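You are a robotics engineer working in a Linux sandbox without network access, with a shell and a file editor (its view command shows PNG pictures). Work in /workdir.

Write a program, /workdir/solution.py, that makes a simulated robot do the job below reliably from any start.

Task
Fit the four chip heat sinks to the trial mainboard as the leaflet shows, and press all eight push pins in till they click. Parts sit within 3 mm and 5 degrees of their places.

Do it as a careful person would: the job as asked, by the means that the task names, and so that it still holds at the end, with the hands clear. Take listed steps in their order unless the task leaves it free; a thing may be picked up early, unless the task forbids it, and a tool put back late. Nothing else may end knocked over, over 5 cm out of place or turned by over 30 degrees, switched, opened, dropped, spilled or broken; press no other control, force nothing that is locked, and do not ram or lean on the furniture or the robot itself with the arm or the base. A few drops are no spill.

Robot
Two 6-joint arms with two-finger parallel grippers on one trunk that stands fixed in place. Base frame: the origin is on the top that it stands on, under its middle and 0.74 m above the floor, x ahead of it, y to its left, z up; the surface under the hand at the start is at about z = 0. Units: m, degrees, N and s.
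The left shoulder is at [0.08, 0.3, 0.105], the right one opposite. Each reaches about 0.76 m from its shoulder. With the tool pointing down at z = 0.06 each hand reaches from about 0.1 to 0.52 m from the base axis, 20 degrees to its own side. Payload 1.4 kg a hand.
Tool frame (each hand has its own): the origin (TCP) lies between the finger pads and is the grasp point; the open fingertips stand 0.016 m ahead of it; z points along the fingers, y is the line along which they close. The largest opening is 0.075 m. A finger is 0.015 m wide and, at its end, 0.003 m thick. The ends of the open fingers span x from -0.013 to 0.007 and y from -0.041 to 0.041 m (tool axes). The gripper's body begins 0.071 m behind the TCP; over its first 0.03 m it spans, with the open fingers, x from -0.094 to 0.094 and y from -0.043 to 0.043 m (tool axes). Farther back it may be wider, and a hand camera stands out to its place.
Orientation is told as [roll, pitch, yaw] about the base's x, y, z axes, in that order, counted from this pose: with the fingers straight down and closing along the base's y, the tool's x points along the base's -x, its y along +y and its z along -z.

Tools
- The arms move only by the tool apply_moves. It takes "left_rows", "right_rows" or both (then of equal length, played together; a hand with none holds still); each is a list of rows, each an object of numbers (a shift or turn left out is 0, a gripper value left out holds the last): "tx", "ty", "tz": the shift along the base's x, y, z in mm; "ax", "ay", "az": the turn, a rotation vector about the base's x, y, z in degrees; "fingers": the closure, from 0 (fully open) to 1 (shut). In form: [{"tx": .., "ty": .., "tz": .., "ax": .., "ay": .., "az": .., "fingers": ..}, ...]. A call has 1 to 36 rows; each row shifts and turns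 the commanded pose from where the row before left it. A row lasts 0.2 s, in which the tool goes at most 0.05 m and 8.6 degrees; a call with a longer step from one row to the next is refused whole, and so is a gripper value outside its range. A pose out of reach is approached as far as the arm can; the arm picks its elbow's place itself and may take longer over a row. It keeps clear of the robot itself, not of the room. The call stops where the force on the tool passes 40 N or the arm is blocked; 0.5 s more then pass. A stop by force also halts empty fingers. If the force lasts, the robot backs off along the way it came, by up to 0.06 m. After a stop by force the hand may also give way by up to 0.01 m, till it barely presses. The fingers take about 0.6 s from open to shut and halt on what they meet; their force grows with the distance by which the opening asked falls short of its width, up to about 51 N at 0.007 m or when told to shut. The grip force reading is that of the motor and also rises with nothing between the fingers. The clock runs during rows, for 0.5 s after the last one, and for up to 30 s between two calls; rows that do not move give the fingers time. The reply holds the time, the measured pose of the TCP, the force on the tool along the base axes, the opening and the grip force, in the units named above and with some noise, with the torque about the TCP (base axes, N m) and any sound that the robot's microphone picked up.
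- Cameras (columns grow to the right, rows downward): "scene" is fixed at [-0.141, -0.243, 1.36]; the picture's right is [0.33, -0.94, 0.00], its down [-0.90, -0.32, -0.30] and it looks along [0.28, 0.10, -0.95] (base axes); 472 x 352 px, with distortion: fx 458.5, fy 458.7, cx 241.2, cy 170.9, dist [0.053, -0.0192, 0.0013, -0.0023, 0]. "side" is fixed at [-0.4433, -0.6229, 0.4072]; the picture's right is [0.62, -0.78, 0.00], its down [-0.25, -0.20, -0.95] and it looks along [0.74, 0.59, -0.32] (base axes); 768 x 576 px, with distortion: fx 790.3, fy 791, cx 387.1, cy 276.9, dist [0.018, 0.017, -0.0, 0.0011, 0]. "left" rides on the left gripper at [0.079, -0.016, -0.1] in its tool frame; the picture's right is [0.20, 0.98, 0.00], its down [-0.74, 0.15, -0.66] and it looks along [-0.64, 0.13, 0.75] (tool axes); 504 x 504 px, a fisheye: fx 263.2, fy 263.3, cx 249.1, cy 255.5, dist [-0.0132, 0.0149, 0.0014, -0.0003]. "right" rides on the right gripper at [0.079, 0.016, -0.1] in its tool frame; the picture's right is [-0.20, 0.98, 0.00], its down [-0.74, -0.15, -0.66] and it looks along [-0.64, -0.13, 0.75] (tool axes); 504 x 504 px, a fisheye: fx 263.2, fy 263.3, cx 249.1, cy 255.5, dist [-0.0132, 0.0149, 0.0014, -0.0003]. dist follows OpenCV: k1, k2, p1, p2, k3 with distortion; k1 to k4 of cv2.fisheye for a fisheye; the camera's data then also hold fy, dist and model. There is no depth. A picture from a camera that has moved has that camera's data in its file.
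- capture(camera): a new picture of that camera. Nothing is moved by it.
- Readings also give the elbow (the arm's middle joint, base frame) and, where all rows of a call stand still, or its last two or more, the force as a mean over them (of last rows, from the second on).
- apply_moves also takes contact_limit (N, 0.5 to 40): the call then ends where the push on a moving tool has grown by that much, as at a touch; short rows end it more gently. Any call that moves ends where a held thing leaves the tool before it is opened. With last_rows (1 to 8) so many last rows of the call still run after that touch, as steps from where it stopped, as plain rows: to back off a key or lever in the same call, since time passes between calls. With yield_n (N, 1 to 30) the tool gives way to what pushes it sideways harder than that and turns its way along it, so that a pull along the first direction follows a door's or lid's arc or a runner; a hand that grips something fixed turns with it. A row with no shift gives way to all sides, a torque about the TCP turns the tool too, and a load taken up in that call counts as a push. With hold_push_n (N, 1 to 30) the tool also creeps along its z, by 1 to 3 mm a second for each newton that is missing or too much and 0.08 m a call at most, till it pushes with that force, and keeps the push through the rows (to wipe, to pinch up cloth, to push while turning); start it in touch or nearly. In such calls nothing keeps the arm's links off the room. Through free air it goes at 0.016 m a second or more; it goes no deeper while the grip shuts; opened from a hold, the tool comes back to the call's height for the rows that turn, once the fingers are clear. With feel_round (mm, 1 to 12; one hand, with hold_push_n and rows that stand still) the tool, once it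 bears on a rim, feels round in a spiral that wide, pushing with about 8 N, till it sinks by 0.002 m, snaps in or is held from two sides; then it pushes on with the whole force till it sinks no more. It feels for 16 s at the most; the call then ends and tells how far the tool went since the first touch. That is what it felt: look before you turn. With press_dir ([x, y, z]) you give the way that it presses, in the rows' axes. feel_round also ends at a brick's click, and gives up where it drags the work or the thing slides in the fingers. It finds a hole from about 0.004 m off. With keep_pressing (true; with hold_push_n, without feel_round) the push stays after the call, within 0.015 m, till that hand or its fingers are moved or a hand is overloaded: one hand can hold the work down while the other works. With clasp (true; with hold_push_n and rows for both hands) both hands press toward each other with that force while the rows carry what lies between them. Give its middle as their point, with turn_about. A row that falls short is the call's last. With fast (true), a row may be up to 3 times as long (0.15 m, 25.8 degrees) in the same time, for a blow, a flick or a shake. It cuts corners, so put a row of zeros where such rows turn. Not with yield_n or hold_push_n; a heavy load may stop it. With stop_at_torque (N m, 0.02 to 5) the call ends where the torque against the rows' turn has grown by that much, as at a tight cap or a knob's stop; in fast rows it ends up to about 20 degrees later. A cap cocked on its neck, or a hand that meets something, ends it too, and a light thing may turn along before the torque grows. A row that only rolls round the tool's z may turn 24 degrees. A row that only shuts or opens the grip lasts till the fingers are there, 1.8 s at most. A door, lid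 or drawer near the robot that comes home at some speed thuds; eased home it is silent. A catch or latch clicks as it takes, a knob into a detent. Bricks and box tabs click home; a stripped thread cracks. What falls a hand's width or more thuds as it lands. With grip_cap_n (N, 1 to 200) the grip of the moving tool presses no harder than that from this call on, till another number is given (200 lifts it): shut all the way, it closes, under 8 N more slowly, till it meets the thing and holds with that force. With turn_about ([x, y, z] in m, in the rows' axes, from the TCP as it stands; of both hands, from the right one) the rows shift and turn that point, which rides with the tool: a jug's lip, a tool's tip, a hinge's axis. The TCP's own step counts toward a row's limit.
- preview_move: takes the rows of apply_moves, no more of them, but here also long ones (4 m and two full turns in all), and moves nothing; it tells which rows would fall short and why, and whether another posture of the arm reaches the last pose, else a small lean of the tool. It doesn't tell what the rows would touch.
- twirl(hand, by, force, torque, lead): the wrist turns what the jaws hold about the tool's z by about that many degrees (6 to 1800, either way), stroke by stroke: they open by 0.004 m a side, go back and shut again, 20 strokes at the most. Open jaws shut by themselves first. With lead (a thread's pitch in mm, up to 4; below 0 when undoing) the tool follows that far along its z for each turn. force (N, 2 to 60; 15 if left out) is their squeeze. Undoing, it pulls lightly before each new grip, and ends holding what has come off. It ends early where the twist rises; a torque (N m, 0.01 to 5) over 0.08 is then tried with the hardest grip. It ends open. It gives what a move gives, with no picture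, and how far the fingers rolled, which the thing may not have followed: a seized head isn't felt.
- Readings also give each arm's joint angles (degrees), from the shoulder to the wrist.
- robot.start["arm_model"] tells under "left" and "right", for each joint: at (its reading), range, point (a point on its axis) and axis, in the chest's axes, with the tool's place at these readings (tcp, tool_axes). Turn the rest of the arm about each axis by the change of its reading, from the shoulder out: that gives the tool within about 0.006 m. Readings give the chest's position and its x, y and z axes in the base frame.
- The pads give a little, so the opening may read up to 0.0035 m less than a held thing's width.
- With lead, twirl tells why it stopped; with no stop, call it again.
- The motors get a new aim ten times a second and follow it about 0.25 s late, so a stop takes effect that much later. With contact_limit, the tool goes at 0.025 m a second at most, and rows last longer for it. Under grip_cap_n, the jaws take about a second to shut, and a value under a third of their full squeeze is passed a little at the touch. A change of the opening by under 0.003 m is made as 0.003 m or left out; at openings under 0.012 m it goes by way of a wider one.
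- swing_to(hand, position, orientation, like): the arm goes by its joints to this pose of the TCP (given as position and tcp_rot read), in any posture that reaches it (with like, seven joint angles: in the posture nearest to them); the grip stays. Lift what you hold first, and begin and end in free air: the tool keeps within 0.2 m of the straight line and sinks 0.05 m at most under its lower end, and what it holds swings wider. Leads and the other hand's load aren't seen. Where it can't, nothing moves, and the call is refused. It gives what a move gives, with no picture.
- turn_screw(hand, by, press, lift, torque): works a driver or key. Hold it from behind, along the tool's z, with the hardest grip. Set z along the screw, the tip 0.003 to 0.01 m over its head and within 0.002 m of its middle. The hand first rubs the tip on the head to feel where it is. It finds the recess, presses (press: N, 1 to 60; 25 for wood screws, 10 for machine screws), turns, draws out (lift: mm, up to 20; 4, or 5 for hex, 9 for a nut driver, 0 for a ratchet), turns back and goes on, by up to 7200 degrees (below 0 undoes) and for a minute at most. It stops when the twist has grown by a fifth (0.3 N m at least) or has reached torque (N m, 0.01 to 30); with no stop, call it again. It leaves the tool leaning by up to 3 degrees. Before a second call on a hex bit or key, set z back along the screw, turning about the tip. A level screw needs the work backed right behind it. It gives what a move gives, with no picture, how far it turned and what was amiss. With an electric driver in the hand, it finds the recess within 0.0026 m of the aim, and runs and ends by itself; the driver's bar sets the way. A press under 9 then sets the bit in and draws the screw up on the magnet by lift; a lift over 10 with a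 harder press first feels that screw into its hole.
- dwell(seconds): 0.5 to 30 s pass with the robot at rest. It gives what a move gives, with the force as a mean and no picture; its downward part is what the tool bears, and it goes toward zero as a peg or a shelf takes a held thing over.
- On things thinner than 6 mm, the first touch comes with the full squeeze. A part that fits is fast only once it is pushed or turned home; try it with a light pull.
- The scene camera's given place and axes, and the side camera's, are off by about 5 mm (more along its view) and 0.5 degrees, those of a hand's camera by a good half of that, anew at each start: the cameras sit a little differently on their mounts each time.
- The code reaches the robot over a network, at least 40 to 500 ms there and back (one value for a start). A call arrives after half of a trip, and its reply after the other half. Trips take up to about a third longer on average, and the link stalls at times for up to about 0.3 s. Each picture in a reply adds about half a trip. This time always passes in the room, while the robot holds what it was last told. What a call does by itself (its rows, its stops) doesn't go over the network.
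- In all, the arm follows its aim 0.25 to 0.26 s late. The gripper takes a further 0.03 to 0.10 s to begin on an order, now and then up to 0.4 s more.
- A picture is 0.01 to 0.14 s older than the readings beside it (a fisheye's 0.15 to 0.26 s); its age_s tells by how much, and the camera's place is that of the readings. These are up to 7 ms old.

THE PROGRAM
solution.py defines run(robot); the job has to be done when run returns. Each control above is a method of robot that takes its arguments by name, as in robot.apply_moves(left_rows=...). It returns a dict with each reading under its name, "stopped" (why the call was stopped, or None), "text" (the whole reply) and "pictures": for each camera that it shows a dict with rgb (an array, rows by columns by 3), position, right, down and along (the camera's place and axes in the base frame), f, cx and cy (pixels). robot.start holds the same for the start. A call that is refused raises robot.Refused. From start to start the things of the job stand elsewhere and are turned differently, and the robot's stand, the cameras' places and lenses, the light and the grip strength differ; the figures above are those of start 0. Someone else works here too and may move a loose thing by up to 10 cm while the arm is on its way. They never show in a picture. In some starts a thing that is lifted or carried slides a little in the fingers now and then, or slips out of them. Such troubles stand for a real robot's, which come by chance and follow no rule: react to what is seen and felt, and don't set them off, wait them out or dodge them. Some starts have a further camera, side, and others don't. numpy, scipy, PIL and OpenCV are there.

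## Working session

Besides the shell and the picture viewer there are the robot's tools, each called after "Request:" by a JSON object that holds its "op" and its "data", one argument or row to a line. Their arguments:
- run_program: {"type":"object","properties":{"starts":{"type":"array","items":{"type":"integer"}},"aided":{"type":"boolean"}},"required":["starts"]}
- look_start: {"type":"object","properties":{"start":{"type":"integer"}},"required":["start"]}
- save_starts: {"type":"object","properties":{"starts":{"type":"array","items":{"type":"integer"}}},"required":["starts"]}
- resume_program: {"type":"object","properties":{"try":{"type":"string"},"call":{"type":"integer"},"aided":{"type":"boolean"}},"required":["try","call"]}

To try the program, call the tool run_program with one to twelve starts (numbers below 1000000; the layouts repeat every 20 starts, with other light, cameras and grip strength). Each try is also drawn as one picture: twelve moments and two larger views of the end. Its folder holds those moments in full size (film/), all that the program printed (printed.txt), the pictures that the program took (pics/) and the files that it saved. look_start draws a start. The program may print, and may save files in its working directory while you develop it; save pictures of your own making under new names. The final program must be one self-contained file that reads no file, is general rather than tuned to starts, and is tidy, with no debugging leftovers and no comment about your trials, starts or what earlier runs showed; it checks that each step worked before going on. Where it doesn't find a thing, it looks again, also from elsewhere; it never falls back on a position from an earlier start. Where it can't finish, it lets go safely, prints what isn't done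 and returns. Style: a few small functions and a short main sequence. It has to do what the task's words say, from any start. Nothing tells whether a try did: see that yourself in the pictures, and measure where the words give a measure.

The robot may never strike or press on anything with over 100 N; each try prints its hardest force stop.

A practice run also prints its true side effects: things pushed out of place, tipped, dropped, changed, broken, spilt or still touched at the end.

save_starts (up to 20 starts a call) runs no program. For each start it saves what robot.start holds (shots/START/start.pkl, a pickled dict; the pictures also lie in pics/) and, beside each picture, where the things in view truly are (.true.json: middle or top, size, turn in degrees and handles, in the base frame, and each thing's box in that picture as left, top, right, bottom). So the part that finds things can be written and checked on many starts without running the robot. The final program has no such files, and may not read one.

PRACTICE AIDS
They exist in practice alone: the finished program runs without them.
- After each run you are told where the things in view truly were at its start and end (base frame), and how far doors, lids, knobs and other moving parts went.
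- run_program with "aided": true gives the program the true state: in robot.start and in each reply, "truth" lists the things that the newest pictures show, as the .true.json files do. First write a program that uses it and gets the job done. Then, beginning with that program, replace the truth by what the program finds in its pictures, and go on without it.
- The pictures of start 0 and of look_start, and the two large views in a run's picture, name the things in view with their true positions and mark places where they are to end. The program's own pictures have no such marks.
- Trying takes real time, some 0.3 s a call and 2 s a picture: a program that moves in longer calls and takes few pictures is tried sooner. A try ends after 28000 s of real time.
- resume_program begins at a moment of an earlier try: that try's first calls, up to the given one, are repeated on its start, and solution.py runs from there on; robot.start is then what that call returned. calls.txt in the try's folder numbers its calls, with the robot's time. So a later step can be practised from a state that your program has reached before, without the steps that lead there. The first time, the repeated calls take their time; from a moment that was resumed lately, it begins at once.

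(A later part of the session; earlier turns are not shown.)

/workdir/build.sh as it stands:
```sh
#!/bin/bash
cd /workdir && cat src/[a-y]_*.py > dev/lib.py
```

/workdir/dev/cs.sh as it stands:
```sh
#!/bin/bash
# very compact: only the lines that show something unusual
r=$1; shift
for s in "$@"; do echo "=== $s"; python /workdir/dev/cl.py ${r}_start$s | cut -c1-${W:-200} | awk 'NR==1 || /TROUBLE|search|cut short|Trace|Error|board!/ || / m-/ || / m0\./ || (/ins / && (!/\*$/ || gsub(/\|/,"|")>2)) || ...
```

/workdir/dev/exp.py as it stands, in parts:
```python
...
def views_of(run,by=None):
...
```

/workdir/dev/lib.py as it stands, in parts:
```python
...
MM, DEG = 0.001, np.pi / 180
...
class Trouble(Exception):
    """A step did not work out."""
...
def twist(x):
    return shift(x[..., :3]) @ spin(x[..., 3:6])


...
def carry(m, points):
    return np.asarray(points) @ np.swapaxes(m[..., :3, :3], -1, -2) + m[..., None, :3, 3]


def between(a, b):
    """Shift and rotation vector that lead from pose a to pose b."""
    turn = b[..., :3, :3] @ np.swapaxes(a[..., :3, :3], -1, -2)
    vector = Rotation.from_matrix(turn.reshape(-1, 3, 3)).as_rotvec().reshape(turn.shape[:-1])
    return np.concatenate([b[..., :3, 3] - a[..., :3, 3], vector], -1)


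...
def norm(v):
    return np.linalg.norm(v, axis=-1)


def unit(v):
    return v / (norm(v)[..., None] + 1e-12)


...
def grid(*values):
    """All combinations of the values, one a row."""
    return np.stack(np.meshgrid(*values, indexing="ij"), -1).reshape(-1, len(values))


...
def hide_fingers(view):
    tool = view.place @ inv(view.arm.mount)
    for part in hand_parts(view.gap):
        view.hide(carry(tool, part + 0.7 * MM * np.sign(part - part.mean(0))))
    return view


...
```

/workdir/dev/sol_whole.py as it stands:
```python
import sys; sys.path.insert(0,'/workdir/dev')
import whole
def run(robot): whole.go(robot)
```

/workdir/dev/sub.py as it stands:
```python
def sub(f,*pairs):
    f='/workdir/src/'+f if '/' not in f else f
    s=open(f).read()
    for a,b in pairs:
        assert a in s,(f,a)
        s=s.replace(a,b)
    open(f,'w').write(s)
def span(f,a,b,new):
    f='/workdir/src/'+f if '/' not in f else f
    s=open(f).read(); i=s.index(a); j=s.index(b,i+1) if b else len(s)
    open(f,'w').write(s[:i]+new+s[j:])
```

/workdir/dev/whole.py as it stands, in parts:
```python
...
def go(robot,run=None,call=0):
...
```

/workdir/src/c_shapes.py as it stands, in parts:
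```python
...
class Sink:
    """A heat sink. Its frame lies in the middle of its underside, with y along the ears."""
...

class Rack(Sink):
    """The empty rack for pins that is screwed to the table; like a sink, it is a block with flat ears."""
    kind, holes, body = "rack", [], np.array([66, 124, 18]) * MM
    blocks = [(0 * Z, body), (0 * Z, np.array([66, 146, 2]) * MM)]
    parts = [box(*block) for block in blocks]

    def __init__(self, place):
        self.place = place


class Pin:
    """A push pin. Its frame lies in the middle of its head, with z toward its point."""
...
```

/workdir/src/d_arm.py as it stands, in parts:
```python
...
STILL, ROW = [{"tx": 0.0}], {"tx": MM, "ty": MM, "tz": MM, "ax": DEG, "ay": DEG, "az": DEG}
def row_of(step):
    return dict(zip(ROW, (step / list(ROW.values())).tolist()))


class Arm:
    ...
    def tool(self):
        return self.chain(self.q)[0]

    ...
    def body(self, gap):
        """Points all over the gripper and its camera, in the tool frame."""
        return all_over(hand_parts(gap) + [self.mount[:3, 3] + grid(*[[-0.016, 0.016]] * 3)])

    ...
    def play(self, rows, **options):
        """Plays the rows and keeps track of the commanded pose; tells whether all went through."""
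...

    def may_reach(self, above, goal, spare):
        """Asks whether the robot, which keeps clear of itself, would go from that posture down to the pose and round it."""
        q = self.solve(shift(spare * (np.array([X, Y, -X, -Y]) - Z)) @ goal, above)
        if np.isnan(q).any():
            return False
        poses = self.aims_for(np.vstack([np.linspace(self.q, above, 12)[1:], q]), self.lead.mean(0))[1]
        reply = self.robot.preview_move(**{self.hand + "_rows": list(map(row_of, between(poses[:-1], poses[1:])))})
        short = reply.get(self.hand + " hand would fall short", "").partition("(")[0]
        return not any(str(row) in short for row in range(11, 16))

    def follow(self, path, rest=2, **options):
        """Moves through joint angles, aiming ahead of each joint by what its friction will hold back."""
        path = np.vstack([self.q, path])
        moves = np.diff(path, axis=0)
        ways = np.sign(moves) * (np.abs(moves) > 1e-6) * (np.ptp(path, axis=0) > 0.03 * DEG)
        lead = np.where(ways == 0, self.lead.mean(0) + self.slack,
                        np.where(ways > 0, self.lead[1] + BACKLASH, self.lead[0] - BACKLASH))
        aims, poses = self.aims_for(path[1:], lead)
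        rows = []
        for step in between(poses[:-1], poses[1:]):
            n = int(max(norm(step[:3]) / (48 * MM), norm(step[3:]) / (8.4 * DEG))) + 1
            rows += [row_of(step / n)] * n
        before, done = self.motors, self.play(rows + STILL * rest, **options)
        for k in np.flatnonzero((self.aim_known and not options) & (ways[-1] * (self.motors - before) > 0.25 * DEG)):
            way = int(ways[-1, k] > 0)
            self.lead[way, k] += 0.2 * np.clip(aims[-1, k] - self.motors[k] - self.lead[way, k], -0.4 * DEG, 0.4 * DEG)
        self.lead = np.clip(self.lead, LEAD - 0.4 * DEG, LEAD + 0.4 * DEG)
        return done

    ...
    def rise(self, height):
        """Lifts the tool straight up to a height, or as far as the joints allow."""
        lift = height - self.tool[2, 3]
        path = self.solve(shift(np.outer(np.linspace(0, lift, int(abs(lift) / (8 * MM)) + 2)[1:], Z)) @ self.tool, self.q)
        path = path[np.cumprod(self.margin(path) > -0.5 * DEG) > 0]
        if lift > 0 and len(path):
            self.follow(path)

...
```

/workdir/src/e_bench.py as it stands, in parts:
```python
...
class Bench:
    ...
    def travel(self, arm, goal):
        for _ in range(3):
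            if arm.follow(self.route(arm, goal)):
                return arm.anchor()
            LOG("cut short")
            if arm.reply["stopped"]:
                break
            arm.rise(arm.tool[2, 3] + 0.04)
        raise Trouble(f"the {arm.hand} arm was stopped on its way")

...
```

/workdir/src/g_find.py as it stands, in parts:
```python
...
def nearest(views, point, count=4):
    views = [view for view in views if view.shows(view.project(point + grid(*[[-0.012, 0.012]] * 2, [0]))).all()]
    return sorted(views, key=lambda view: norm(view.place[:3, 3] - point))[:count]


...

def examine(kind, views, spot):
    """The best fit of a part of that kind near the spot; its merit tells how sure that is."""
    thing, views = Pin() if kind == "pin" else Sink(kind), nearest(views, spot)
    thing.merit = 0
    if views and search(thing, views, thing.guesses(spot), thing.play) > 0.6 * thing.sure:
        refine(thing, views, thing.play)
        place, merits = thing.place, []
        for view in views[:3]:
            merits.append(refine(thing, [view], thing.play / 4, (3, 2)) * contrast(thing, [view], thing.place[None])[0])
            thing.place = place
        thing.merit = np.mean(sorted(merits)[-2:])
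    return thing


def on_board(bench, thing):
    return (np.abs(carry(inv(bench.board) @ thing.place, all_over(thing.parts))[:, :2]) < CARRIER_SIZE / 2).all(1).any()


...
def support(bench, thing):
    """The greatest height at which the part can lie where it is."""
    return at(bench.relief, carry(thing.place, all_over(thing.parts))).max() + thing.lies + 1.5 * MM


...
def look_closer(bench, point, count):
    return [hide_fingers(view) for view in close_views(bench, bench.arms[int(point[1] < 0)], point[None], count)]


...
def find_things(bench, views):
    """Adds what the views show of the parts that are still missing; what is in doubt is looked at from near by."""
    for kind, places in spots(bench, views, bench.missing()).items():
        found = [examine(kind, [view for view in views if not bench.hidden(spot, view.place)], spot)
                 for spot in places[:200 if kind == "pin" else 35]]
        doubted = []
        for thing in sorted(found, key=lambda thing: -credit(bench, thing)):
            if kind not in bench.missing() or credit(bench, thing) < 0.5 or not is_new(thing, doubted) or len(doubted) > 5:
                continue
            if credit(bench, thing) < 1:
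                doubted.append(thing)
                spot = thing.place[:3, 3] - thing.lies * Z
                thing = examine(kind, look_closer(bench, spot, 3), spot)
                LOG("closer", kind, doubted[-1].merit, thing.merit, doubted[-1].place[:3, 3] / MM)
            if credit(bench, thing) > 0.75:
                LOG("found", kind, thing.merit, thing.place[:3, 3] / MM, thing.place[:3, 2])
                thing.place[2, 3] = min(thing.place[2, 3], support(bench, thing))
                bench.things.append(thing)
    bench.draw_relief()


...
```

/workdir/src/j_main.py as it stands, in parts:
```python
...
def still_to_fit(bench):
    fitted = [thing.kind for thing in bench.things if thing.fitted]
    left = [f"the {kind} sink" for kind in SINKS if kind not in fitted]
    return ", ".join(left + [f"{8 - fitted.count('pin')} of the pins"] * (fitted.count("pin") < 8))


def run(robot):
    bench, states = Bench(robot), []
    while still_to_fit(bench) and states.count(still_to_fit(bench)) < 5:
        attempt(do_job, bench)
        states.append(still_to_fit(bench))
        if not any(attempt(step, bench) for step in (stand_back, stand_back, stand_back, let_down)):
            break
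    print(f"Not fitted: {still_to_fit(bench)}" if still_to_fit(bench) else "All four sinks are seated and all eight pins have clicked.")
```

```bash
cd /workdir && awk '$1>=953 && $1<=968' runs/075_start77/tap.txt | cut -c1-330; grep -n -E 'pick pin .* \[ +(4|5)[0-9]\.[0-9]+ +-1[34]' runs/0*_start{17,57,77}/log.txt; grep -c barred runs/075_start77/log.txt; tail -60 runs/075_start77/log.txt | head -28 | cut -c1-100 | uniq -c
```

```text
953 preview_move {'left_rows': 15} None None None None None ["left hand would fall short: row 12, 13, 14, 15 (row 12: the arm would meet the robot's body; short by 0.021 m and 0.0 degrees; no clear posture reaches the last pose from here; it does with the tool turned by [-29.0, 4.0, -5.0] degrees about the base axes)"]
954 preview_move {'left_rows': 15} None None None None None ["left hand would fall short: row 12, 13, 14, 15 (row 12: the arm would meet the robot's body; short by 0.026 m and 0.0 degrees; no clear posture reaches the last pose from here)"]
955 preview_move {'left_rows': 15} None None None None None ["left hand would fall short: row 12, 13, 14, 15 (row 12: the arm would meet the robot's body; short by 0.021 m and 0.0 degrees; no clear posture reaches the last pose from here; it does with the tool turned by [-29.0, 5.0, 6.0] degrees about the base axes)"]
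956 preview_move {'left_rows': 15} None None None None None ['every row is in reach']
957 apply_moves {'left_rows': 2, 'grip_cap_n': 200} None [0.1377, 0.5897, 0.2024] [1.0, 1.0, -0.9] 0.0395 0.0 []
958 apply_moves {'left_rows': 36} None [0.0625, -0.158, 0.0618] [0.1, 1.1, 0.8] 0.0395 0.0 ["left hand out of reach, approached as far as the arm can: row 33 (row 33: the arm would meet the robot's body; short by 0.015 m and 3.0 degrees)"]
959 apply_moves {'left_rows': 7} None [0.0543, -0.1589, 0.0993] [1.9, 4.3, -1.8] 0.0395 0.0 []
960 apply_moves {'left_rows': 7} None [0.0197, -0.1616, 0.0533] [0.6, -0.6, 2.2] 0.0395 0.1 []
961 swing_to {'hand': 'left', 'position': [0.0343825691357894, -0.15925136075766697, 0.049086274691837364], 'orientation': [2.8634451999816974, 8.923074058668483, 171.17516798369294], 'like': [103.5, 41.8, 0.0, 65.9, 69.3, 98.8, -87.8]} None [0.1321, -0.5857, 0.2028] [0.6, -1.4, -0.1] 0.0196 0.1 []
962 capture {'camera': 'left'} None None None None None 
963 apply_moves {'left_rows': 5} None [0.0382, -0.1625, 0.0369] [-0.8, -3.7, 1.4] 0.0395 0.1 []
964 apply_moves {'left_rows': 3} None [0.0382, -0.162, 0.036] [-0.5, -0.4, -0.4] 0.0395 0.0 ["left hand out of reach, approached as far as the arm can: row 1 (row 1: the arm would meet the robot's body; short by 0.005 m and 2.0 degrees)"]
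965 apply_moves {'left_rows': 10} None [0.0388, -0.1611, 0.041] [0.5, 2.7, -1.7] 0.0395 0.1 ["left hand out of reach, approached as far as the arm can: row 1 (row 1: the arm would meet the robot's body; short by 0.006 m and 0.0 degrees)"]
966 apply_moves {'left_rows': 35} None [0.039, -0.1612, 0.041] [0.8, 2.5, -1.1] 0.0395 0.1 ["left hand out of reach, approached as far as the arm can: row 1 (row 1: the arm would meet the robot's body; short by 0.047 m and 8.0 degrees)"]
967 apply_moves {'left_rows': 8} None [0.039, -0.1612, 0.041] [0.4, 2.5, -1.4] 0.0395 0.1 ["left hand out of reach, approached as far as the arm can: row 1 (row 1: the arm would meet the robot's body; short by 0.02 m and 1.0 degrees)"]
968 apply_moves {'left_rows': 35} None [0.039, -0.1613, 0.0411] [0.2, 2.2, -1.5] 0.0395 0.0 ["left hand out of reach, approached as far as the arm can: row 1 (row 1: the arm would meet the robot's body; short by 0.046 m and 8.0 degrees)"]
runs/062_start57/log.txt:243:pick pin right 552 1.419 [  44.55 -132.9     7.32]
runs/075_start77/log.txt:296:pick pin left 728 1.545 [  48.47 -134.28    3.62]
11
      1   press [-0.65 -0.34  5.18] [1.9, 3.1, 4.5] 0 [-0.15  0.41  0.1 ]
      1   press [-1.41 -0.74  3.23] [0.9, 1.2, 8.7] 0 [-0.12  0.42  0.02]
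      1   press [-1.87 -1.23  1.81] [0.7, 1.1, 13.5] 0 [-0.25  0.48  0.02]
      1   press [-2.4  -2.34 -2.56] [-0.4, -1.7, 15.1] 1 [-0.74  0.71  0.18]
      1 == fit_pin call 861 cpu 187
      1   barred 0.343
      1   barred -2.292
      1 pick pin left 442 1.912 [458.22 -65.75   4.14]
      1   spot 1.0 0.69 [-0.36  0.63  0.28 -3.51 -0.74 -0.28]
      1   down [-0.74  0.91  0.46] [1.7, -0.1, 3.3]
      1   held 0.008 [-2.29  0.   14.66]
      1 set down 2.704 [135.   35.    5.2]
      1   down [0.17 0.12 0.71] [0.3, 0.5, 6.7]
      1 pick pin left 354 2.704 [135.18  35.03   5.94]
      1   spot 0.97 0.435 [-0.28  1.63  0.47 -3.45  7.04 -0.43]
      1   down [ 0.09  0.29 -1.09] [0.5, -0.8, 3.7]
      1   held 0.008 [-1.85  0.    9.83]
      1   swing 85.058 0.316 20.993 [-1.8  -2.38 -3.03]
      1   in hand 1.0 [-0.49 -0.04  1.38  0.18  4.11 -0.13]
      1   pin 0 37.106 [-3.24 -0.04 10.85]
      1 insert 2.6 [-40.  33.] [ 64.88   6.2  111.75  50.31 124.36  68.92]
      1   board 0.824 [-1.37  0.05  0.79 -0.26 -0.09  0.06]
      1   lined True [ 0.24  0.16 14.45]
      1   press [-0.38 -0.97  5.97] [-0.3, -2.1, 7.4] 0 [ 0.15  0.36 -0.13]
      1   press [-1.62 -0.88  3.69] [1.1, -0.5, 10.5] 0 [ 0.11  0.4  -0.3 ]
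      1   press [-2.29 -0.73  2.51] [-1.0, -0.6, 13.4] 0 [-0.13  0.53  0.15]
      1   press [-4.3  -0.51 -1.93] [0.1, -1.4, 16.0] 1 [ 0.11  1.28 -0.01]
      1 == fit_pin call 937 cpu 194grep: runs/0*_start17/log.txt: No such file or directory
```

```bash
cd /workdir && sed -n '/DROP/,$p' runs/075_start78/log.txt | grep -E 'DROP|TROUB|^found|^pick|^set|^insert|held' | grep -v 'stopped on its way' | sed "s/\['carry_to', //" | cut -c1-70 | uniq | tr '\n' '|' | sed 's/  */ /g' | fold -w 220
```

```text
DROP pin 'insert_pin', 'fit_pin'] 11 [324.07 67.02 235.43] True|found pin 0.74 [257.4 82.44 13.14] [ 0.38 0.92 -0.11]|pick pin right 102 3.639 [ 409.26 -213.61 5.54]| held 0.009 [-1.44 -0. 10.63]|set down 2.463 [205. -35
. 5.2]|pick pin left 354 2.463 [204.47 -35.04 5.55]| held 0.008 [-1.37 0. 11.17]|insert 2.6 [31. 96.] [ 27.4 9.86 104.05 46.82 99.41 25.72]|DROP pin 'insert_pin', 'fit_pin'] 8 [299.02 9.83 178.45] True|found pin 0.764 [6
6.43 37.73 7.11] [-0.86 -0.48 -0.18]|pick pin right 102 3.639 [ 413.97 -276.95 5.6 ]| held 0.009 [-1.05 -0. 11.22]|set down 2.463 [205. -35. 5.2]|pick pin left 354 2.463 [204.62 -34.93 5.42]| held 0.008 [-0.84 0. 11.51]|
DROP pin 'measure_pin', 'fit_pin'] 9 [197.86 -11.85 101.2 ] False|found pin 0.703 [163.56 4.96 6.28] [-0.91 0.42 -0.07]|found pin 0.648 [272.28 81.82 18.39] [-0.1 0.98 0.16]|pick pin left 354 2.463 [163.56 4.96 6.28]| he
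ld 0.009 [-2.06 0. 10.73]|insert 2.6 [31. 96.] [ 17.03 13.72 100.69 56.3 60.2 -70.43]|pick pin right 360 2.428 [487.41 25.94 6.7 ]| held 0.009 [-0.94 -0. 11.9 ]|DROP pin 'swing_pin', 'fit_pin'] 4 [428.01 54.7 88.89] Fals
e|found pin 0.938 [508.16 89.73 3.07] [ 0.25 -0.96 -0.11]|pick pin right 60 2.456 [481.98 -15.75 4.96]| held 0.009 [-2.36 0. 11.5 ]|set down 2.463 [205. -35. 5.33]|pick pin left 354 2.463 [204.25 -36.37 6. ]| held 0.008 
[-2.22 0. 11.13]|insert 2.6 [49. 20.] [ 40.74 19.03 94.32 47.6 115.55 51.24]|pick pin left 146 1.382 [470.38 82.42 6.08]| held 0.009 [-2.29 -0. 11.38]|set down 2.691 [205. -0. 6.14]|pick pin left 312 2.693 [205.6 0.46 7.
26]| held 0.009 [-2.47 0. 10.31]|insert 3.289 [-44. 95.] [ 20.09 -2.95 119.98 50.4 58.13 -66.3 ]|pick pin left 154 0.703 [508.16 89.73 3.07]| held 0.009 [-1.9 -0. 13.65]|set down 2.704 [205. -35. 5.2]|pick pin left 354 2
.704 [204.8 -33.92 5.82]| held 0.009 [-2.97 0. 11.65]|DROP pin 'swing_pin', 'fit_pin'] 13 [249.19 -14.76 129.86] True|found pin 0.889 [195.99 -60.73 3.16] [ 0.99 -0.11 -0.07]|pick pin left 354 2.704 [195.99 -60.73 3.16]|
 held 0.009 [-1.55 0. 11.36]|DROP pin 'swing_pin', 'fit_pin'] 8 [243.01 -26.9 114.8 ] False|found pin 0.77 [213.02 -35.75 7.16] [-0.63 0.77 -0.09]|pick pin left 354 2.704 [213.02 -35.75 6.7 ]| held 0.009 [-1.41 0. 11.05]
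|insert 2.6 [-40. 33.] [ 52.12 3.64 114.18 46.46 122.86 62.27]|pick pin left 624 0.445 [272.28 81.82 18.39]| held 0.0 [ -1.49 -11.5 11.47]|TROUBLE the left hand does not hold the pin part|pick pin left 348 0.951 [257.4 8
2.44 13.14]| held 0.009 [-1.28 0. 11.72]|insert 3.3 [ 38. -93.] [ 51.12 40.42 62.26 65.33 115.06 63.31]|pick pin right 140 0.008 [ 340.54 -287.73 7.73]| held 0.0 [-1.84 -0. 16.98]|TROUBLE the right hand does not hold the
 pin part|found pin 0.946 [ 343.93 -290.25 11.49] [ 0.27 -0.94 -0.21]|pick pin right 196 0.519 [ 343.93 -290.25 6.7 ]| held 0.01 [-1.15 0. 15.23]|set down 2.704 [205. -0. 5.2]|pick pin right 354 2.704 [205.25 0.55 5.14]|
 held 0.009 [-1.73 0. 11.51]|insert 3.3 [ 46. -27.] [ 50.99 37.58 67.02 66.71 117.8 71.41]|TROUBLE the pin part cannot be taken where it lies|found pin 0.743 [66.09 39.27 12.57] [-0.81 -0.51 -0.28]|TROUBLE the pin part c
annot be taken where it lies|found pin 0.781 [67.32 38.63 8.11] [-0.85 -0.53 -0.08]|TROUBLE the pin part cannot be taken where it lies|found pin 0.626 [64.77 36.84 9.68] [-0.84 -0.43 -0.33]|TROUBLE the pin part cannot be
 taken where it lies|found pin 0.724 [67.95 38.66 7.41] [-0.85 -0.52 -0.06]|TROUBLE the pin part cannot be taken where it lies|
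```

```bash
cd /workdir && sed -n '1,/DROP/p' runs/075_start78/log.txt | grep -E 'TROUB|^found|^pick|^set|^insert|held|closer|search' | cut -c1-70 | uniq | tr '\n' '|' | sed 's/  */ /g' | fold -w 220; cat > dev/t57.py <<'EOF'
import sys,re; sys.path+=['/workdir/dev','/workdir']
from whole import *
run=sys.argv[1]; c=np.array(list(map(float,sys.argv[2:4]))); last=None
for v in views_of('/workdir/runs/'+run):
    t=[(x['centre'],x['tilt']) for x in v.r['truth'] or [] if 'pin' in x['name'] and norm(np.array(x['centre'][:2])-c)<0.03]
    if t and t!=last: print(v.r['n'],v.r['by'][:2],t); last=t
EOF
echo; python dev/t57.py 075_start78 0.196 0.082;  python dev/t57.py 075_start78 0.26 0.082
```

```text
found pin 0.934 [487.41 25.94 7.32] [ 0.62 -0.77 -0.15]|found pin 0.902 [ 207.7 -105.62 8.11] [-0.98 -0.08 -0.2 ]|found pin 0.899 [ 409.26 -213.61 5.54] [ 0.07 1. -0.07]|found pin 0.896 [470.38 82.42 6.08] [ 0.43 -0.9 -0
.11]|found pin 0.892 [ 413.97 -276.95 5.6 ] [ 0.8 0.6 -0.08]|found pin 0.88 [ 340.54 -287.73 7.73] [ 0.28 -0.95 -0.16]|found pin 0.835 [481.98 -15.75 4.96] [-0.82 0.57 -0.04]|closer pin 0.631 0.581 [258.11 83.06 12.48]|c
loser pin 0.544 0.143 [413.45 -27.08 14.94]|found black 0.489 [424.04 226.39 -0.57] [-0. 0. 1.]|found gold 0.74 [353.35 375.07 0.81] [-0. 0. 1.]|found blue 0.569 [268.45 393.85 -1.34] [0. 0.01 1. ]|found silver 0.42 [245
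.53 229.38 1.4 ] [0. 0. 1.]|search ['pin'] None|closer pin 0.729 0 [256.95 82.63 12.8 ]|closer pin 0.492 0.372 [314.57 39.3 13.11]|pick black left 30 3.225 [424.04 226.39 -0.57]| held 0.049 [ 0.32 0. 19.8 ]|pick gold lef
t 84 3.165 [353.35 375.07 0.81]| held 0.039 [ 0.25 -0. 19.09]|pick blue left 30 2.83 [268.45 393.85 -1.34]| held 0.035 [-0.2 0. 20.48]|pick silver left 186 3.421 [245.53 229.38 1.4 ]| held 0.033 [-0.28 0. 18.85]|pick pin
 left 354 2.463 [ 207.7 -105.62 6.7 ]| held 0.009 [-1.87 0. 11.41]|insert 1.6 [31. 96.] [ 27.02 8.82 106.01 44.39 96.85 18.19]|
429 ['survey', 'look_for_parts'] [([0.196, 0.082, 0.016], 180)]
14 ['close_views', 'calibrate'] [([0.268, 0.09, 0.011], 85)]
```

```bash
cd /workdir && grep -B8 -A6 'cannot go straight' runs/075_start79/log.txt | cut -c1-140; n=$(grep -A1 'cannot go straight' runs/075_start79/log.txt | tail -1 | awk '{print $4}'); awk -v n=$n '$1>=n-5 && $1<=n' runs/075_start79/tap.txt | cut -c1-300; grep -c 'cannot go straight' runs/0[67]*/log.txt | grep -v ':0'
```

```text
pick pin right 188 1.878 [ 308.33 -406.56    6.31]
  spot 0.909 0.8 [ 0.16  0.2   0.41 -0.96  5.63  0.01]
  down [ 0.16 -0.14  1.2 ] [-0.6, -0.1, 5.4]
  held 0.008 [-0.41 -0.   12.85]
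set down 2.96 [205.    35.     5.53]
  down [-0.17 -0.01  0.66] [0.4, -1.0, 4.1]
pick pin right 312 2.961 [204.77  34.89   6.16]
  spot 0.939 0.57 [-3.91  0.53 -1.2   3.72 -9.31 -0.45]
TROUBLE the right arm cannot go straight there
== stand_back call 800 cpu 144
search ['pin'] [0.2  0.04 0.  ]
found pin 0.867 [201.1   34.96   5.19] [-0.47  0.88 -0.07]
== clear_board call 818 cpu 149
== fit_sink black call 818 cpu 149
== fit_sink gold call 818 cpu 149
795 apply_moves {'right_rows': 6} None [0.2092, 0.027, 0.0477] [-2.2, -0.5, -1.5] 0.0176 0.1 []
796 preview_move {'right_rows': 15} None None None None None ['every row is in reach']
797 apply_moves {'right_rows': 2, 'grip_cap_n': 200} None [0.2099, 0.028, 0.0504] [-1.3, -0.6, -1.8] 0.0204 0.1 []
798 apply_moves {'right_rows': 35} None [0.2032, 0.0317, 0.0506] [-0.9, -0.1, 1.1] 0.0204 0.0 []
799 swing_to {'hand': 'right', 'position': [0.20455109777978067, 0.03308835339933446, 0.05043422412066209], 'orientation': [-1.6927074188113702, 15.785782341411602, -59.04080995686593], 'like': [53.5, 13.2, 0.0, 111.2, 50.8, 75.1, 112.4]} None [0.2034, 0.0316, 0.0506] [-1.6, -1.3, -0.4] 0.0204 0.1 [
800 capture {'camera': 'right'} None None None None None 
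runs/060_start55/log.txt:3
runs/075_start79/log.txt:1
```

```bash
cd /workdir && python - <<'EOF'
import sys; sys.path.insert(0,'dev')
from sub import *
sub('src/d_arm.py',
 ("""        reply = self.robot.preview_move(**{self.hand + "_rows": list(map(row_of, between(poses[:-1], poses[1:])))})
        short = reply.get(self.hand + " hand would fall short", "").partition("(")[0]
        return not any(str(row) in short for row in range(11, 16))
""","""        short = self.falls_short(list(map(row_of, between(poses[:-1], poses[1:]))))
        return not any(str(row) in short for row in range(11, 16))

    def back_out(self):
        \"\"\"Goes up by a way that the robot allows, where it finds the arm too near its own body.\"\"\"
        for way in unit(grid([0, 1, -1], [0, 1, -1], [1])):
            rows = [row_of(np.r_[0.045 * way, 0, 0, 0])]
            if not self.falls_short(rows):
                return self.play(rows + STILL, contact_limit=20)
"""),
 ("""    def may_reach(""","""    def falls_short(self, rows):
        \"\"\"The robot's list of those rows that it would not go.\"\"\"
        reply = self.robot.preview_move(**{self.hand + "_rows": rows})
        return reply.get(self.hand + " hand would fall short", "").partition("(")[0]

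    def may_reach("""))
sub('src/e_bench.py',("arm.rise(arm.tool[2, 3] + 0.04)","arm.back_out()"))
sub('src/j_main.py',("states.count(still_to_fit(bench)) < 5","states.count(still_to_fit(bench)) < 8"))
EOF
./build.sh; cat > solution.py <<'EOF'
import sys; sys.path.insert(0,'/workdir/dev')
import whole
def run(robot):
    whole.lib.do_job0=whole.lib.do_job; first=[1]
    def job(b):
        if first: first.pop(); raise whole.Trouble('resume')
        whole.lib.do_job0(b)
    whole.lib.do_job=job
    whole.go(robot,'075_start77',964)
EOF
```

```text
(no output)
```

Request:
{"op": "resume_program", "data": {
  "try": "075_start77",
  "call": 964,
  "aided": true
}}

```text
start 77: the program ran to its end; ended at 2552 s after 437 calls; force stops 0; side effects: none; picture: runs/076_start77/film.png
truly, at the start (base frame, m): chip heat sink middle [0.124, 0.049, 0.013], turned 100.0 degrees; chip heat sink middle [0.4, 0.175, 0.009], turned 167.0 degrees; chip heat sink middle [0.194, 0.194, 0.012], turned -48.0 degrees; chip heat sink middle [0.341, 0.312, 0.008], turned 121.0 degrees; push pin middle [0.361, -0.176, 0.004], turned -171.0 degrees; push pin middle [0.448, -0.068, 0.004], turned -108.0 degrees; push pin middle [0.358, -0.307, 0.004], turned 123.0 degrees; push pin middle [0.313, -0.03, 0.015], turned 24.0 degrees; push pin middle [0.415, -0.176, 0.004], turned -7.0 degrees; push pin middle [0.051, -0.147, 0.004], turned -169.0 degrees; push pin middle [0.356, -0.027, 0.018], turned -137.0 degrees; push pin middle [0.175, -0.174, 0.004], turned -12.0 degrees; carton middle [0.43, -0.505, 0.045], turned 0.0 degrees; carton middle [0.43, 0.525, 0.045], turned 0.0 degrees; trial mainboard leaflet middle [0.578, 0.003, 0.133], turned -90.0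 degrees
truly, at the end (base frame, m): chip heat sink middle [0.35, 0.058, 0.026], turned 90.0 degrees; chip heat sink middle [0.352, -0.06, 0.022], turned 90.0 degrees; chip heat sink middle [0.268, 0.064, 0.025], turned -90.0 degrees; chip heat sink middle [0.27, -0.054, 0.021], turned 90.0 degrees; push pin middle [0.27, -0.096, 0.021], turned -53.0 degrees; push pin middle [0.27, 0.033, 0.021], turned -157.0 degrees; push pin middle [0.356, -0.027, 0.021], turned 38.0 degrees; push pin middle [0.341, 0.096, 0.021], turned 45.0 degrees; push pin middle [0.266, 0.095, 0.021], turned 8.0 degrees; push pin middle [0.27, -0.012, 0.021], turned -120.0 degrees; push pin middle [0.348, -0.093, 0.021], turned -45.0 degrees; push pin middle [0.359, 0.02, 0.021], turned -74.0 degrees; carton middle [0.43, 0.525, 0.045], turned 0.0 degrees; carton middle [0.43, -0.505, 0.045], turned 0.0 degrees; carton middle [0.43, 0.755, 0.045], turned 0.0 degrees
4 troubles; All four sinks are seated and all eight pins have clicked.
```

```bash
cd /workdir && head -12 runs/076_start77/tap.txt | cut -c1-330; grep -E 'TROUB|^found|^pick|^set|^insert|held|closer|search|cut' runs/076_start77/log.txt | cut -c1-70 | uniq | tr '\n' '|' | sed 's/  */ /g' | fold -w 220 | head -20
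```

```text
965 apply_moves {'left_rows': 10} None [0.039, -0.1608, 0.0403] [-0.2, 2.6, -1.3] 0.0395 0.0 ["left hand out of reach, approached as far as the arm can: row 1 (row 1: the arm would meet the robot's body; short by 0.006 m and 0.0 degrees)"]
966 apply_moves {'left_rows': 35} None [0.039, -0.1609, 0.0404] [-0.1, 2.0, -2.0] 0.0395 0.1 ["left hand out of reach, approached as far as the arm can: row 1 (row 1: the arm would meet the robot's body; short by 0.048 m and 8.0 degrees)"]
967 preview_move {'left_rows': 1} None None None None None ['every row is in reach']
968 apply_moves {'left_rows': 2, 'contact_limit': 20} None [0.039, -0.161, 0.0404] [-0.1, 1.6, -1.3] 0.0395 0.0 ["left hand out of reach, approached as far as the arm can: row 1 (row 1: the arm would meet the robot's body; short by 0.046 m and 0.0 degrees)"]
969 apply_moves {'left_rows': 35} None [0.039, -0.161, 0.0405] [0.2, 2.4, -1.3] 0.0395 0.1 ["left hand out of reach, approached as far as the arm can: row 1 (row 1: the arm would meet the robot's body; short by 0.045 m and 8.0 degrees)"]
970 preview_move {'left_rows': 1} None None None None None ['every row is in reach']
971 apply_moves {'left_rows': 2, 'contact_limit': 20} None [0.0404, -0.1612, 0.0836] [-0.6, -2.7, -0.5] 0.0395 0.2 []
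972 apply_moves {'left_rows': 35} None [0.1392, 0.5883, 0.2122] [-0.3, 2.9, 2.2] 0.0395 0.0 []
973 swing_to {'hand': 'left', 'position': [0.13810615905134077, 0.5898157502439436, 0.20160090008823173], 'orientation': [-0.6158608687966373, -20.86122834029614, 74.16195138499174], 'like': [-74.8, 0.3, 0.0, 84.0, 75.9, 89.1, -2.4]} None [0.1321, -0.5854, 0.2027] [0.6, -1.3, 1.4] 0.0196 0.1 []
974 apply_moves {'right_rows': 2, 'grip_cap_n': 200} None [0.1315, -0.5845, 0.2028] [0.9, 0.0, -1.1] 0.0143 0.1 []
975 apply_moves {'right_rows': 31} None [0.123, -0.0958, 0.0915] [-0.1, -0.1, 1.0] 0.0143 0.1 []
976 swing_to {'hand': 'right', 'position': [0.12345631242066002, -0.0977761808322594, 0.08875007481562953], 'orientation': [-14.443611843398221, -15.636489610144015, 19.89248195669109], 'like': [78.5, -3.6, 0.0, 115.6, 72.5, 110.1, 61.5]} None [0.123, -0.0967, 0.0903] [0.1, 1.2, 1.7] 0.0143 0.0 []
TROUBLE resume|cut short|search ['pin'] [ 0.05 -0.14 0. ]|found pin 0.882 [ 50.51 -136.9 7.41] [-0.08 -0.99 -0.11]|pick pin left 640 1.32 [157.56 -42.36 6.7 ]|TROUBLE the pin part is no longer where it was|search ['pin']
 [ 0.17 -0.04 0.01]|found pin 0.744 [149.48 95.2 7.3 ] [ 0.97 0.23 -0.11]|pick pin left 360 3.436 [149.48 95.2 6.7 ]| held 0.008 [-1.97 -0. 12.35]|insert 3.7 [ 46. -27.] [ 40.96 23.03 92.19 44.33 60.96 -50.48]|pick pin r
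ight 354 3.011 [168.99 -31.16 4.46]| held 0.008 [-1.87 0. 11.25]|insert 3.7 [ 38. -93.] [ 30.3 10.73 105.65 50.49 66.62 -57.05]|pick pin right 584 0.215 [ 50.51 -136.9 6.7 ]| held 0.009 [-2.64 11.44 12.76]|set down 3.334
 [135. 70. 5.2]|pick pin right 354 3.334 [134.21 70.6 17.6 ]|TROUBLE the pin part is no longer where it was|search ['pin'] [0.13 0.07 0.02]|found pin 0.812 [154.85 82.99 6.63] [-0.51 -0.86 -0.06]|pick pin right 354 3.334
 [154.85 82.99 6.63]| held 0.008 [-0.99 0. 10.58]|insert 3.3 [-40. -12.] [ 63.81 14.1 101.85 57.19 120.85 76.53]|TROUBLE the pin part cannot be taken where it lies|search ['pin'] [ 0.29 -0.08 0.02]|found pin 0.95 [293.99
 -85.15 16.36] [ 0.2 0.98 -0.04]|pick pin right 712 1.32 [293.99 -85.15 16.36]| held 0.03 [ -2.5 -11.44 11.29]|set down 3.51 [135. 70. 5.2]|pick pin right 312 3.508 [134.88 69.69 6.5 ]| held 0.008 [-1.43 0. 11.46]|insert
 3.473 [-40. -96.] [ 33.96 1.1 116.68 56.49 59.18 -77.03]|
```

```bash
cd /workdir && python - <<'EOF'
import sys; sys.path.insert(0,'dev')
from sub import *
span('src/d_arm.py','        for way in unit(grid([0, 1, -1], [0, 1, -1], [1])):','    def follow(',
"""        for way in unit(grid([0, 1, -1], [0, 1, -1], [1])):
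            if self.play([row_of(np.r_[0.045 * way, 0, 0, 0])] + STILL, contact_limit=20):
                return

""")
sub('src/d_arm.py',('''    def falls_short(self, rows):
        """The robot's list of those rows that it would not go."""
        reply = self.robot.preview_move(**{self.hand + "_rows": rows})
        return reply.get(self.hand + " hand would fall short", "").partition("(")[0]

''',''),("""        short = self.falls_short(list(map(row_of, between(poses[:-1], poses[1:]))))
""","""        reply = self.robot.preview_move(**{self.hand + "_rows": list(map(row_of, between(poses[:-1], poses[1:])))})
        short = reply.get(self.hand + " hand would fall short", "").partition("(")[0]
"""))
EOF
cat dev/sub.py; grep -n -A22 'def may_reach' src/d_arm.py; for s in 74 75; do grep -n -E '^==|DROP|closer [bg]' runs/074_start$s/log.txt | sed -n '/DROP [bg][lo][ul]/,$p' | head -8 | cut -c1-100; done
```

```text
def sub(f,*pairs):
    f='/workdir/src/'+f if '/' not in f else f
    s=open(f).read()
    for a,b in pairs:
        assert a in s,(f,a)
        s=s.replace(a,b)
    open(f,'w').write(s)
def span(f,a,b,new):
    f='/workdir/src/'+f if '/' not in f else f
    s=open(f).read(); i=s.index(a); j=s.index(b,i+1) if b else len(s)
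    open(f,'w').write(s[:i]+new+s[j:])
131:    def may_reach(self, above, goal, spare):
132-        """Asks whether the robot, which keeps clear of itself, would go from that posture down to the pose and round it."""
133-        q = self.solve(shift(spare * (np.array([X, Y, -X, -Y]) - Z)) @ goal, above)
134-        if np.isnan(q).any():
135-            return False
136-        poses = self.aims_for(np.vstack([np.linspace(self.q, above, 12)[1:], q]), self.lead.mean(0))[1]
137-        reply = self.robot.preview_move(**{self.hand + "_rows": list(map(row_of, between(poses[:-1], poses[1:])))})
138-        short = reply.get(self.hand + " hand would fall short", "").partition("(")[0]
139-        return not any(str(row) in short for row in range(11, 16))
140-
141-    def back_out(self):
142-        """Goes up by a way that the robot allows, where it finds the arm too near its own body."""
143-        for way in unit(grid([0, 1, -1], [0, 1, -1], [1])):
144-            if self.play([row_of(np.r_[0.045 * way, 0, 0, 0])] + STILL, contact_limit=20):
145-                return
146-
147-    def follow(self, path, rest=2, **options):
148-        """Moves through joint angles, aiming ahead of each joint by what its friction will hold back."""
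149-        path = np.vstack([self.q, path])
150-        moves = np.diff(path, axis=0)
151-        ways = np.sign(moves) * (np.abs(moves) > 1e-6) * (np.ptp(path, axis=0) > 0.03 * DEG)
152-        lead = np.where(ways == 0, self.lead.mean(0) + self.slack,
153-                        np.where(ways > 0, self.lead[1] + BACKLASH, self.lead[0] - BACKLASH))
80:DROP gold ['carry_to', 'seat_sink', 'fit_sink'] 18 [398.85 -77.27  80.42] False
83:== stand_back call 395 cpu 73
89:closer gold 0.249 0.296 [422.28 -40.7   12.28]
94:== clear_board call 497 cpu 85
95:== fit_sink black call 497 cpu 85
96:== fit_sink gold call 497 cpu 85
98:== stand_back call 497 cpu 86
100:closer gold 0.249 0.295 [420.3  -40.53  13.28]
60:DROP gold ['carry_to', 'seat_sink', 'fit_sink'] 2 [206.64 341.    59.42] False
63:== stand_back call 262 cpu 65
67:== clear_board call 277 cpu 67
68:== fit_sink black call 277 cpu 67
69:== fit_sink gold call 277 cpu 67
82:== fit_sink blue call 306 cpu 68
88:DROP blue ['carry_to', 'seat_sink', 'fit_sink'] 10 [313.01  21.77  50.13] False
91:== stand_back call 325 cpu 69
```

```bash
cd /workdir && python - <<'EOF'
import sys; sys.path.insert(0,'dev')
from sub import *
sub('src/c_shapes.py',('''class Rack(Sink):''','''class FallenSink(Sink):
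    """A heat sink that has fallen onto the board, where it may lie tilted."""
    play = np.r_[[4 * MM] * 3, [8 * DEG] * 3]

    def guesses(self, spot):
        tilts = twist(grid([0], [0], [2 * MM, 10 * MM], *[np.radians([-20, 0, 20])] * 2, [0]))
        return (super().guesses(spot)[:, None] @ tilts).reshape(-1, 4, 4)

    def rest(self, place):
        return place


class Rack(Sink):'''))
sub('src/g_find.py',('''def examine(kind, views, spot):
    """The best fit of a part of that kind near the spot; its merit tells how sure that is."""
    thing, views = Pin() if kind == "pin" else Sink(kind), nearest(views, spot)
''','''def examine(kind, views, spot, fallen=False):
    """The best fit of a part of that kind near the spot; its merit tells how sure that is."""
    thing, views = Pin() if kind == "pin" else (FallenSink if fallen else Sink)(kind), nearest(views, spot)
'''),("examine(kind, look_closer(bench, spot, 3), spot)","examine(kind, look_closer(bench, spot, 3), spot, on_board(bench, thing))"))
EOF
./build.sh; cat > dev/t58.py <<'EOF'
import sys,re; sys.path+=['/workdir/dev','/workdir']
from whole import *
lib.LOG=lambda *a:None
for run,kind,c in (('074_start74','gold',(0.423,-0.042,0.036)),('074_start75','blue',(0.302,0.055,0.026)),('074_start73','blue',(0.309,0.006,0.028))):
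    vs=[hide_fingers(v) for v in views_of('/workdir/runs/'+run) if 'look_closer' in v.r['by'] and v.r['n']>330]
    spots=[np.array(list(map(float,re.findall(r'-?\d+\.\d*',l)[2:5])))*MM for l in open(f'/workdir/runs/{run}/log.txt') if l.startswith('closer '+kind)]
    for k,spot in enumerate(spots):
        t0=time.time(); w=vs[3*k:3*k+3]
        if len(w)<3: continue
        t=examine(kind,w,spot,True); m=t.place
        print(run,round(t.merit,2),(carry(m,[t.body[2]/2*Z])[0]-c)/MM,round(np.arccos(m[2,2])/DEG),round(np.arctan2(m[1,1],m[0,1])/DEG),round(time.time()-t0,1))
EOF
python dev/t58.py
```

```text
074_start74 0.68 [-5.09 -4.74  0.76] 27 91 0.5
074_start74 0.51 [-4.94 -4.97 -0.32] 27 -89 0.1
074_start74 0.53 [-6.08 -3.96  1.72] 29 90 0.3
074_start74 0.52 [-2.95 -5.28 -2.31] 25 92 0.3
074_start74 0.57 [-4.25 -4.32  0.14] 27 -90 0.3
074_start74 0.7 [-4.71 -4.3   0.6 ] 27 91 0.5
074_start75 0.41 [-2.86  0.72  0.16] 10 114 0.3
074_start75 0.27 [-0.49 -1.88 -3.01] 8 110 0.4
074_start75 0.27 [-0.57  0.58 -6.6 ] 11 117 0.4
074_start75 0.4 [-1.76 -1.24 -2.28] 5 113 0.3
074_start75 0.31 [-0.14  0.6  -0.65] 6 120 0.5
074_start75 0.48 [-1.82  0.72 -1.61] 10 114 0.3
```

```bash
cd /workdir && python - <<'EOF'
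import sys; sys.path.insert(0,'dev')
from sub import *
sub('src/c_shapes.py',("play = np.r_[[4 * MM] * 3, [8 * DEG] * 3]","play = np.r_[4 * MM, 4 * MM, 8 * MM, [8 * DEG] * 3]"))
sub('src/g_find.py',("thing.lies + 1.5 * MM\n","thing.lies + max(1.5 * MM, thing.play[2] / 2)\n"))
EOF
./build.sh; python dev/t58.py | cut -c1-60 | tr '\n' '|'; cat > dev/resume_trouble.py <<'EOF'
import whole
def stop(b): raise SystemError
def go(robot,run,call,pins=True):
    job0=whole.lib.do_job; first=[1]
    def job(b):
        if first: first.pop(); raise whole.Trouble('resume')
        job0(b)
    whole.lib.do_job=job
    if not pins: whole.lib.open_holes=stop
    whole.go(robot,run,call)
EOF
cat > solution.py <<'EOF'
import sys; sys.path.insert(0,'/workdir/dev')
import resume_trouble
def run(robot): resume_trouble.go(robot,*(('074_start74',395) if robot.start['clock']>A else ('074_start75',325)),False)
EOF
grep -E '^(395|325)\b' runs/074_start7[45]/calls.txt | cut -c1-120
```

```text
074_start74 0.67 [-5.98 -4.78  1.16] 27 91 0.4|074_start74 0.53 [-5.02 -4.98 -0.18] 27 -89 0.2|074_start74 0.54 [-5.4  -4.43  2.73] 28 92 0.3|074_start74 0.53 [-4.63 -4.61  1.6 ] 27 90 0.3|074_start74 0.58 [-4.22 -4.32  0.2 ] 27 -90 0.3|074_start74 0.7 [-4.73 -4.3   0.63] 27 91 0.4|074_start75 0.21 [-1.02  0.17 -6.3 ] 20 119 0.3|074_start75 0.28 [-0.42 -1.82 -2.94] 8 110 0.4|074_start75 0.29 [-1.82 -0.26 -6.86] 19 118 0.5|074_start75 0.42 [-1.08  0.06 -2.03] 9 114 0.3|074_start75 0.34 [0.16 2.17 0.48] 9 121 0.4|074_start75 0.37 [-2.76 -0.5  -0.81] 11 114 0.3|runs/074_start74/calls.txt:325 680.4 s capture
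runs/074_start74/calls.txt:395 821.2 s apply_moves
runs/074_start75/calls.txt:325 597.5 s apply_moves
runs/074_start75/calls.txt:395 735.3 s apply_moves
```

```bash
cd /workdir && sed -i 's/>A else/>700 else/' solution.py
```

```text
(no output)
```

Request:
{"op": "resume_program", "data": {
  "try": "074_start74",
  "call": 395,
  "aided": true
}}

```text
start 74: the program ran to its end; ended at 1168 s after 178 calls; force stops 0; side effects: none; picture: runs/077_start74/film.png
truly, at the start (base frame, m): chip heat sink middle [0.384, 0.174, 0.013], turned 74.0 degrees; chip heat sink middle [0.17, 0.077, 0.009], turned -55.0 degrees; chip heat sink middle [0.402, 0.301, 0.012], turned -137.0 degrees; chip heat sink middle [0.23, 0.262, 0.008], turned 12.0 degrees; push pin middle [0.49, -0.299, 0.004], turned -69.0 degrees; push pin middle [0.226, -0.152, 0.004], turned 48.0 degrees; push pin middle [0.388, -0.192, 0.008], turned -78.0 degrees; push pin middle [0.41, -0.25, 0.004], turned 171.0 degrees; push pin middle [0.275, -0.318, 0.004], turned -109.0 degrees; push pin middle [0.428, -0.353, 0.004], turned -19.0 degrees; push pin middle [0.265, -0.224, 0.004], turned 50.0 degrees; push pin middle [0.257, -0.087, 0.01], turned 173.0 degrees; carton middle [0.48, 0.475, 0.045], turned 0.0 degrees; carton middle [0.48, -0.555, 0.045], turned 0.0 degrees; trial mainboard leaflet middle [0.599, -0.039, 0.133], turned -94.0 degrees; carton middle [0.48, 0.705, 0.045], turned 0.0 degrees
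truly, at the end (base frame, m): chip heat sink middle [0.4, 0.008, 0.026], turned 90.0 degrees; chip heat sink middle [0.402, -0.11, 0.022], turned -90.0 degrees; chip heat sink middle [0.318, 0.014, 0.025], turned 90.0 degrees; chip heat sink middle [0.32, -0.104, 0.021], turned -90.0 degrees; push pin middle [0.49, -0.299, 0.004], turned -69.0 degrees; push pin middle [0.226, -0.152, 0.004], turned 48.0 degrees; push pin middle [0.183, -0.075, 0.004], turned 0.0 degrees; push pin middle [0.41, -0.25, 0.004], turned 171.0 degrees; push pin middle [0.275, -0.318, 0.004], turned -109.0 degrees; push pin middle [0.428, -0.353, 0.004], turned -19.0 degrees; push pin middle [0.265, -0.224, 0.004], turned 50.0 degrees; push pin middle [0.253, 0.14, 0.004], turned -103.0 degrees; trial mainboard leaflet middle [0.599, -0.039, 0.133], turned -94.0 degrees; carton middle [0.48, -0.555, 0.045], turned 0.0 degrees
1 troubles; ~~~^^^^^^^
  File "/workdir/dev/resume_trouble.py", line 2, in stop
    def stop(b): raise SystemError
                 ^^^^^^^^^^^^^^^^^
SystemError
```

Request:
{"op": "resume_program", "data": {
  "try": "074_start75",
  "call": 325,
  "aided": true
}}

```text
start 75: the program ran to its end; ended at 748 s after 86 calls; force stops 0; side effects: none; picture: runs/078_start75/film.png
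truly, at the start (base frame, m): chip heat sink middle [0.495, 0.302, 0.013], turned -29.0 degrees; chip heat sink middle [0.185, 0.324, 0.009], turned 25.0 degrees; chip heat sink middle [0.207, 0.188, 0.012], turned -8.0 degrees; chip heat sink middle [0.343, 0.145, 0.008], turned -78.0 degrees; push pin middle [0.27, 0.041, 0.012], turned 106.0 degrees; push pin middle [0.421, -0.352, 0.004], turned -109.0 degrees; push pin middle [0.458, -0.248, 0.004], turned -46.0 degrees; push pin middle [0.331, -0.459, 0.004], turned 84.0 degrees; push pin middle [0.495, 0.028, 0.004], turned 39.0 degrees; push pin middle [0.474, -0.078, 0.004], turned 11.0 degrees; push pin middle [0.171, -0.167, 0.004], turned -114.0 degrees; push pin middle [0.266, -0.323, 0.004], turned -104.0 degrees; carton middle [0.48, 0.475, 0.045], turned 0.0 degrees; carton middle [0.48, -0.555, 0.045], turned 0.0 degrees; trial mainboard leaflet middle [0.624, -0.04, 0.133], turned -90.0 degrees; carton middle [0.48, 0.705, 0.045], turned 0.0 degrees
truly, at the end (base frame, m): chip heat sink middle [0.4, 0.008, 0.026], turned -90.0 degrees; chip heat sink middle [0.401, -0.113, 0.025], turned 88.0 degrees; chip heat sink middle [0.318, 0.014, 0.025], turned -90.0 degrees; chip heat sink middle [0.32, -0.104, 0.021], turned -90.0 degrees; push pin middle [0.216, 0.006, 0.004], turned 102.0 degrees; push pin middle [0.421, -0.352, 0.004], turned -109.0 degrees; push pin middle [0.458, -0.248, 0.004], turned -46.0 degrees; push pin middle [0.331, -0.459, 0.004], turned 84.0 degrees; push pin middle [0.495, 0.028, 0.004], turned 106.0 degrees; push pin middle [0.474, -0.078, 0.004], turned 11.0 degrees; push pin middle [0.171, -0.167, 0.004], turned -114.0 degrees; push pin middle [0.266, -0.323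, 0.004], turned -104.0 degrees; trial mainboard leaflet middle [0.624, -0.04, 0.133], turned -90.0 degrees; carton middle [0.48, -0.555, 0.045], turned 0.0 degrees
1 troubles; ~~~^^^^^^^
  File "/workdir/dev/resume_trouble.py", line 2, in stop
    def stop(b): raise SystemError
                 ^^^^^^^^^^^^^^^^^
SystemError
```

```bash
cd /workdir && for r in 077_start74 078_start75; do grep -E 'TROUB|^found|^pick|^set|^seat|held|closer|search|cut|spot|in hand|lowered' runs/$r/log.txt | head -22 | cut -c1-70 | uniq | tr '\n' '|' | sed 's/  */ /g' | fold -w 220; echo; done
```

```text
TROUBLE resume|search ['gold'] [ 0.4 -0.08 0.1 ]|search ['gold'] None|closer gold 0.263 0.511 [419.07 -39.95 13.33]|found gold 0.511 [418.16 -43.05 28.65] [-0.01 -0.45 0.89]|pick gold right 192 3.165 [418.16 -43.05 26. ]
| spot 0.808 0.767 [-0.01 1.64 1.78 0.49 -0.06 0.18]| held 0.039 [ 1.15 0. 21.21]|seat [-99. 3.3]| in hand 0.86 [ 1.15 -0.29 -1.92 0.13 2.23 -0.74]| lowered [ 0.02 -1.4 -0.55] [1.5, 1.3, 9.4]|pick blue left 198 2.321 [39
8.68 297.57 0.14]| spot 0.935 0.415 [-0.3 -0.07 0.05 -0.01 0.3 -0.4 ]| held 0.035 [ 1.36 -0. 20.82]|seat [ 3.17 -99. ]| in hand 0.841 [-0.17 0.15 -0.25 0.03 1.84 0.31]| lowered [-0.51 -0.17 -0.51] [1.1, -1.8, 9.4]|pick s
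ilver left 192 2.667 [225.43 258.56 1.43]| spot 0.784 0.698 [ 0.78 0.39 -0.75 -0. 0.01 -0.11]| held 0.033 [ 0.49 0. 19.44]|seat [ 3.7 -99. ]| in hand 0.69 [-0. 0.06 -0.49 0.13 -0.04 -0.14]|
TROUBLE resume|search ['blue'] [0.31 0.02 0.07]|closer blue 0.37 0.348 [293.23 101.02 6.25]|found blue 0.348 [289.83 102.76 2.62] [ 0.52 -0.08 0.85]|pick blue left 150 2.074 [289.83 102.76 2.62]| spot 0.506 0.541 [ 1.36 
-1.2 3.62 -4.46 -7.37 4.03]| held 0.035 [ 3.3 0. 19.5]|seat [-99. 2.6]| in hand 0.523 [ -0.99 -0.3 -0.44 0.18 -10.11 -0.49]| lowered [-1.13 0.12 2.02] [1.0, -2.0, 12.6]| in hand 0.776 [ -0.55 0.1 0.04 0.03 -11. -0.3 ]| l
owered [-0.59 -0.4 0.24] [2.8, 0.4, 10.9]|pick silver left 192 3.525 [340.64 144.96 0.78]| spot 0.724 0.559 [ 0.26 0.05 -0.64 0.02 0. -0.21]| held 0.033 [ 0.1 0. 20.23]|seat [ 3.7 -99. ]| in hand 0.672 [-0.13 0.11 0.02 -
0.03 -0.09 -0.05]| lowered [-0.59 -0.48 -1.6 ] [1.7, -3.0, 9.7]|
```

```bash
cd /workdir && sed -e "s/'pin' in x/sys.argv[4] in x/" dev/t57.py > dev/t59.py; python dev/t59.py 078_start75 0.402 -0.11 sink
```

```text
332 ['survey', 'look_for_parts'] [([0.401, -0.113, 0.025], 5)]
```

```bash
cd /workdir && cp dev/sol_whole.py solution.py && sed -i "s/elif k=='insert': out+=f'\\\\n  ins m{n\[0\]:.1f} @{n\[1\]:.0f},{n\[2\]:.0f} e{n\[5\]:.0f}'/elif k=='insert': out+=f'\\\\n  ins m{n[0]:.1f} @{n[1]:.0f},{n[2]:.0f}'/" dev/cl.py && dev/cs.sh 070 66 | tail -3
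```

```text
search ['pin'] [ 0.2 -0.04 0.02] Fpi:0.85
 pick pin l #644 m0.4 @377,5,6 A4 s0.94/0.75 h30:1.9,12.8 SET m3.3 @205,-35
picks: 18 sinks: 5 inserts: 9
```

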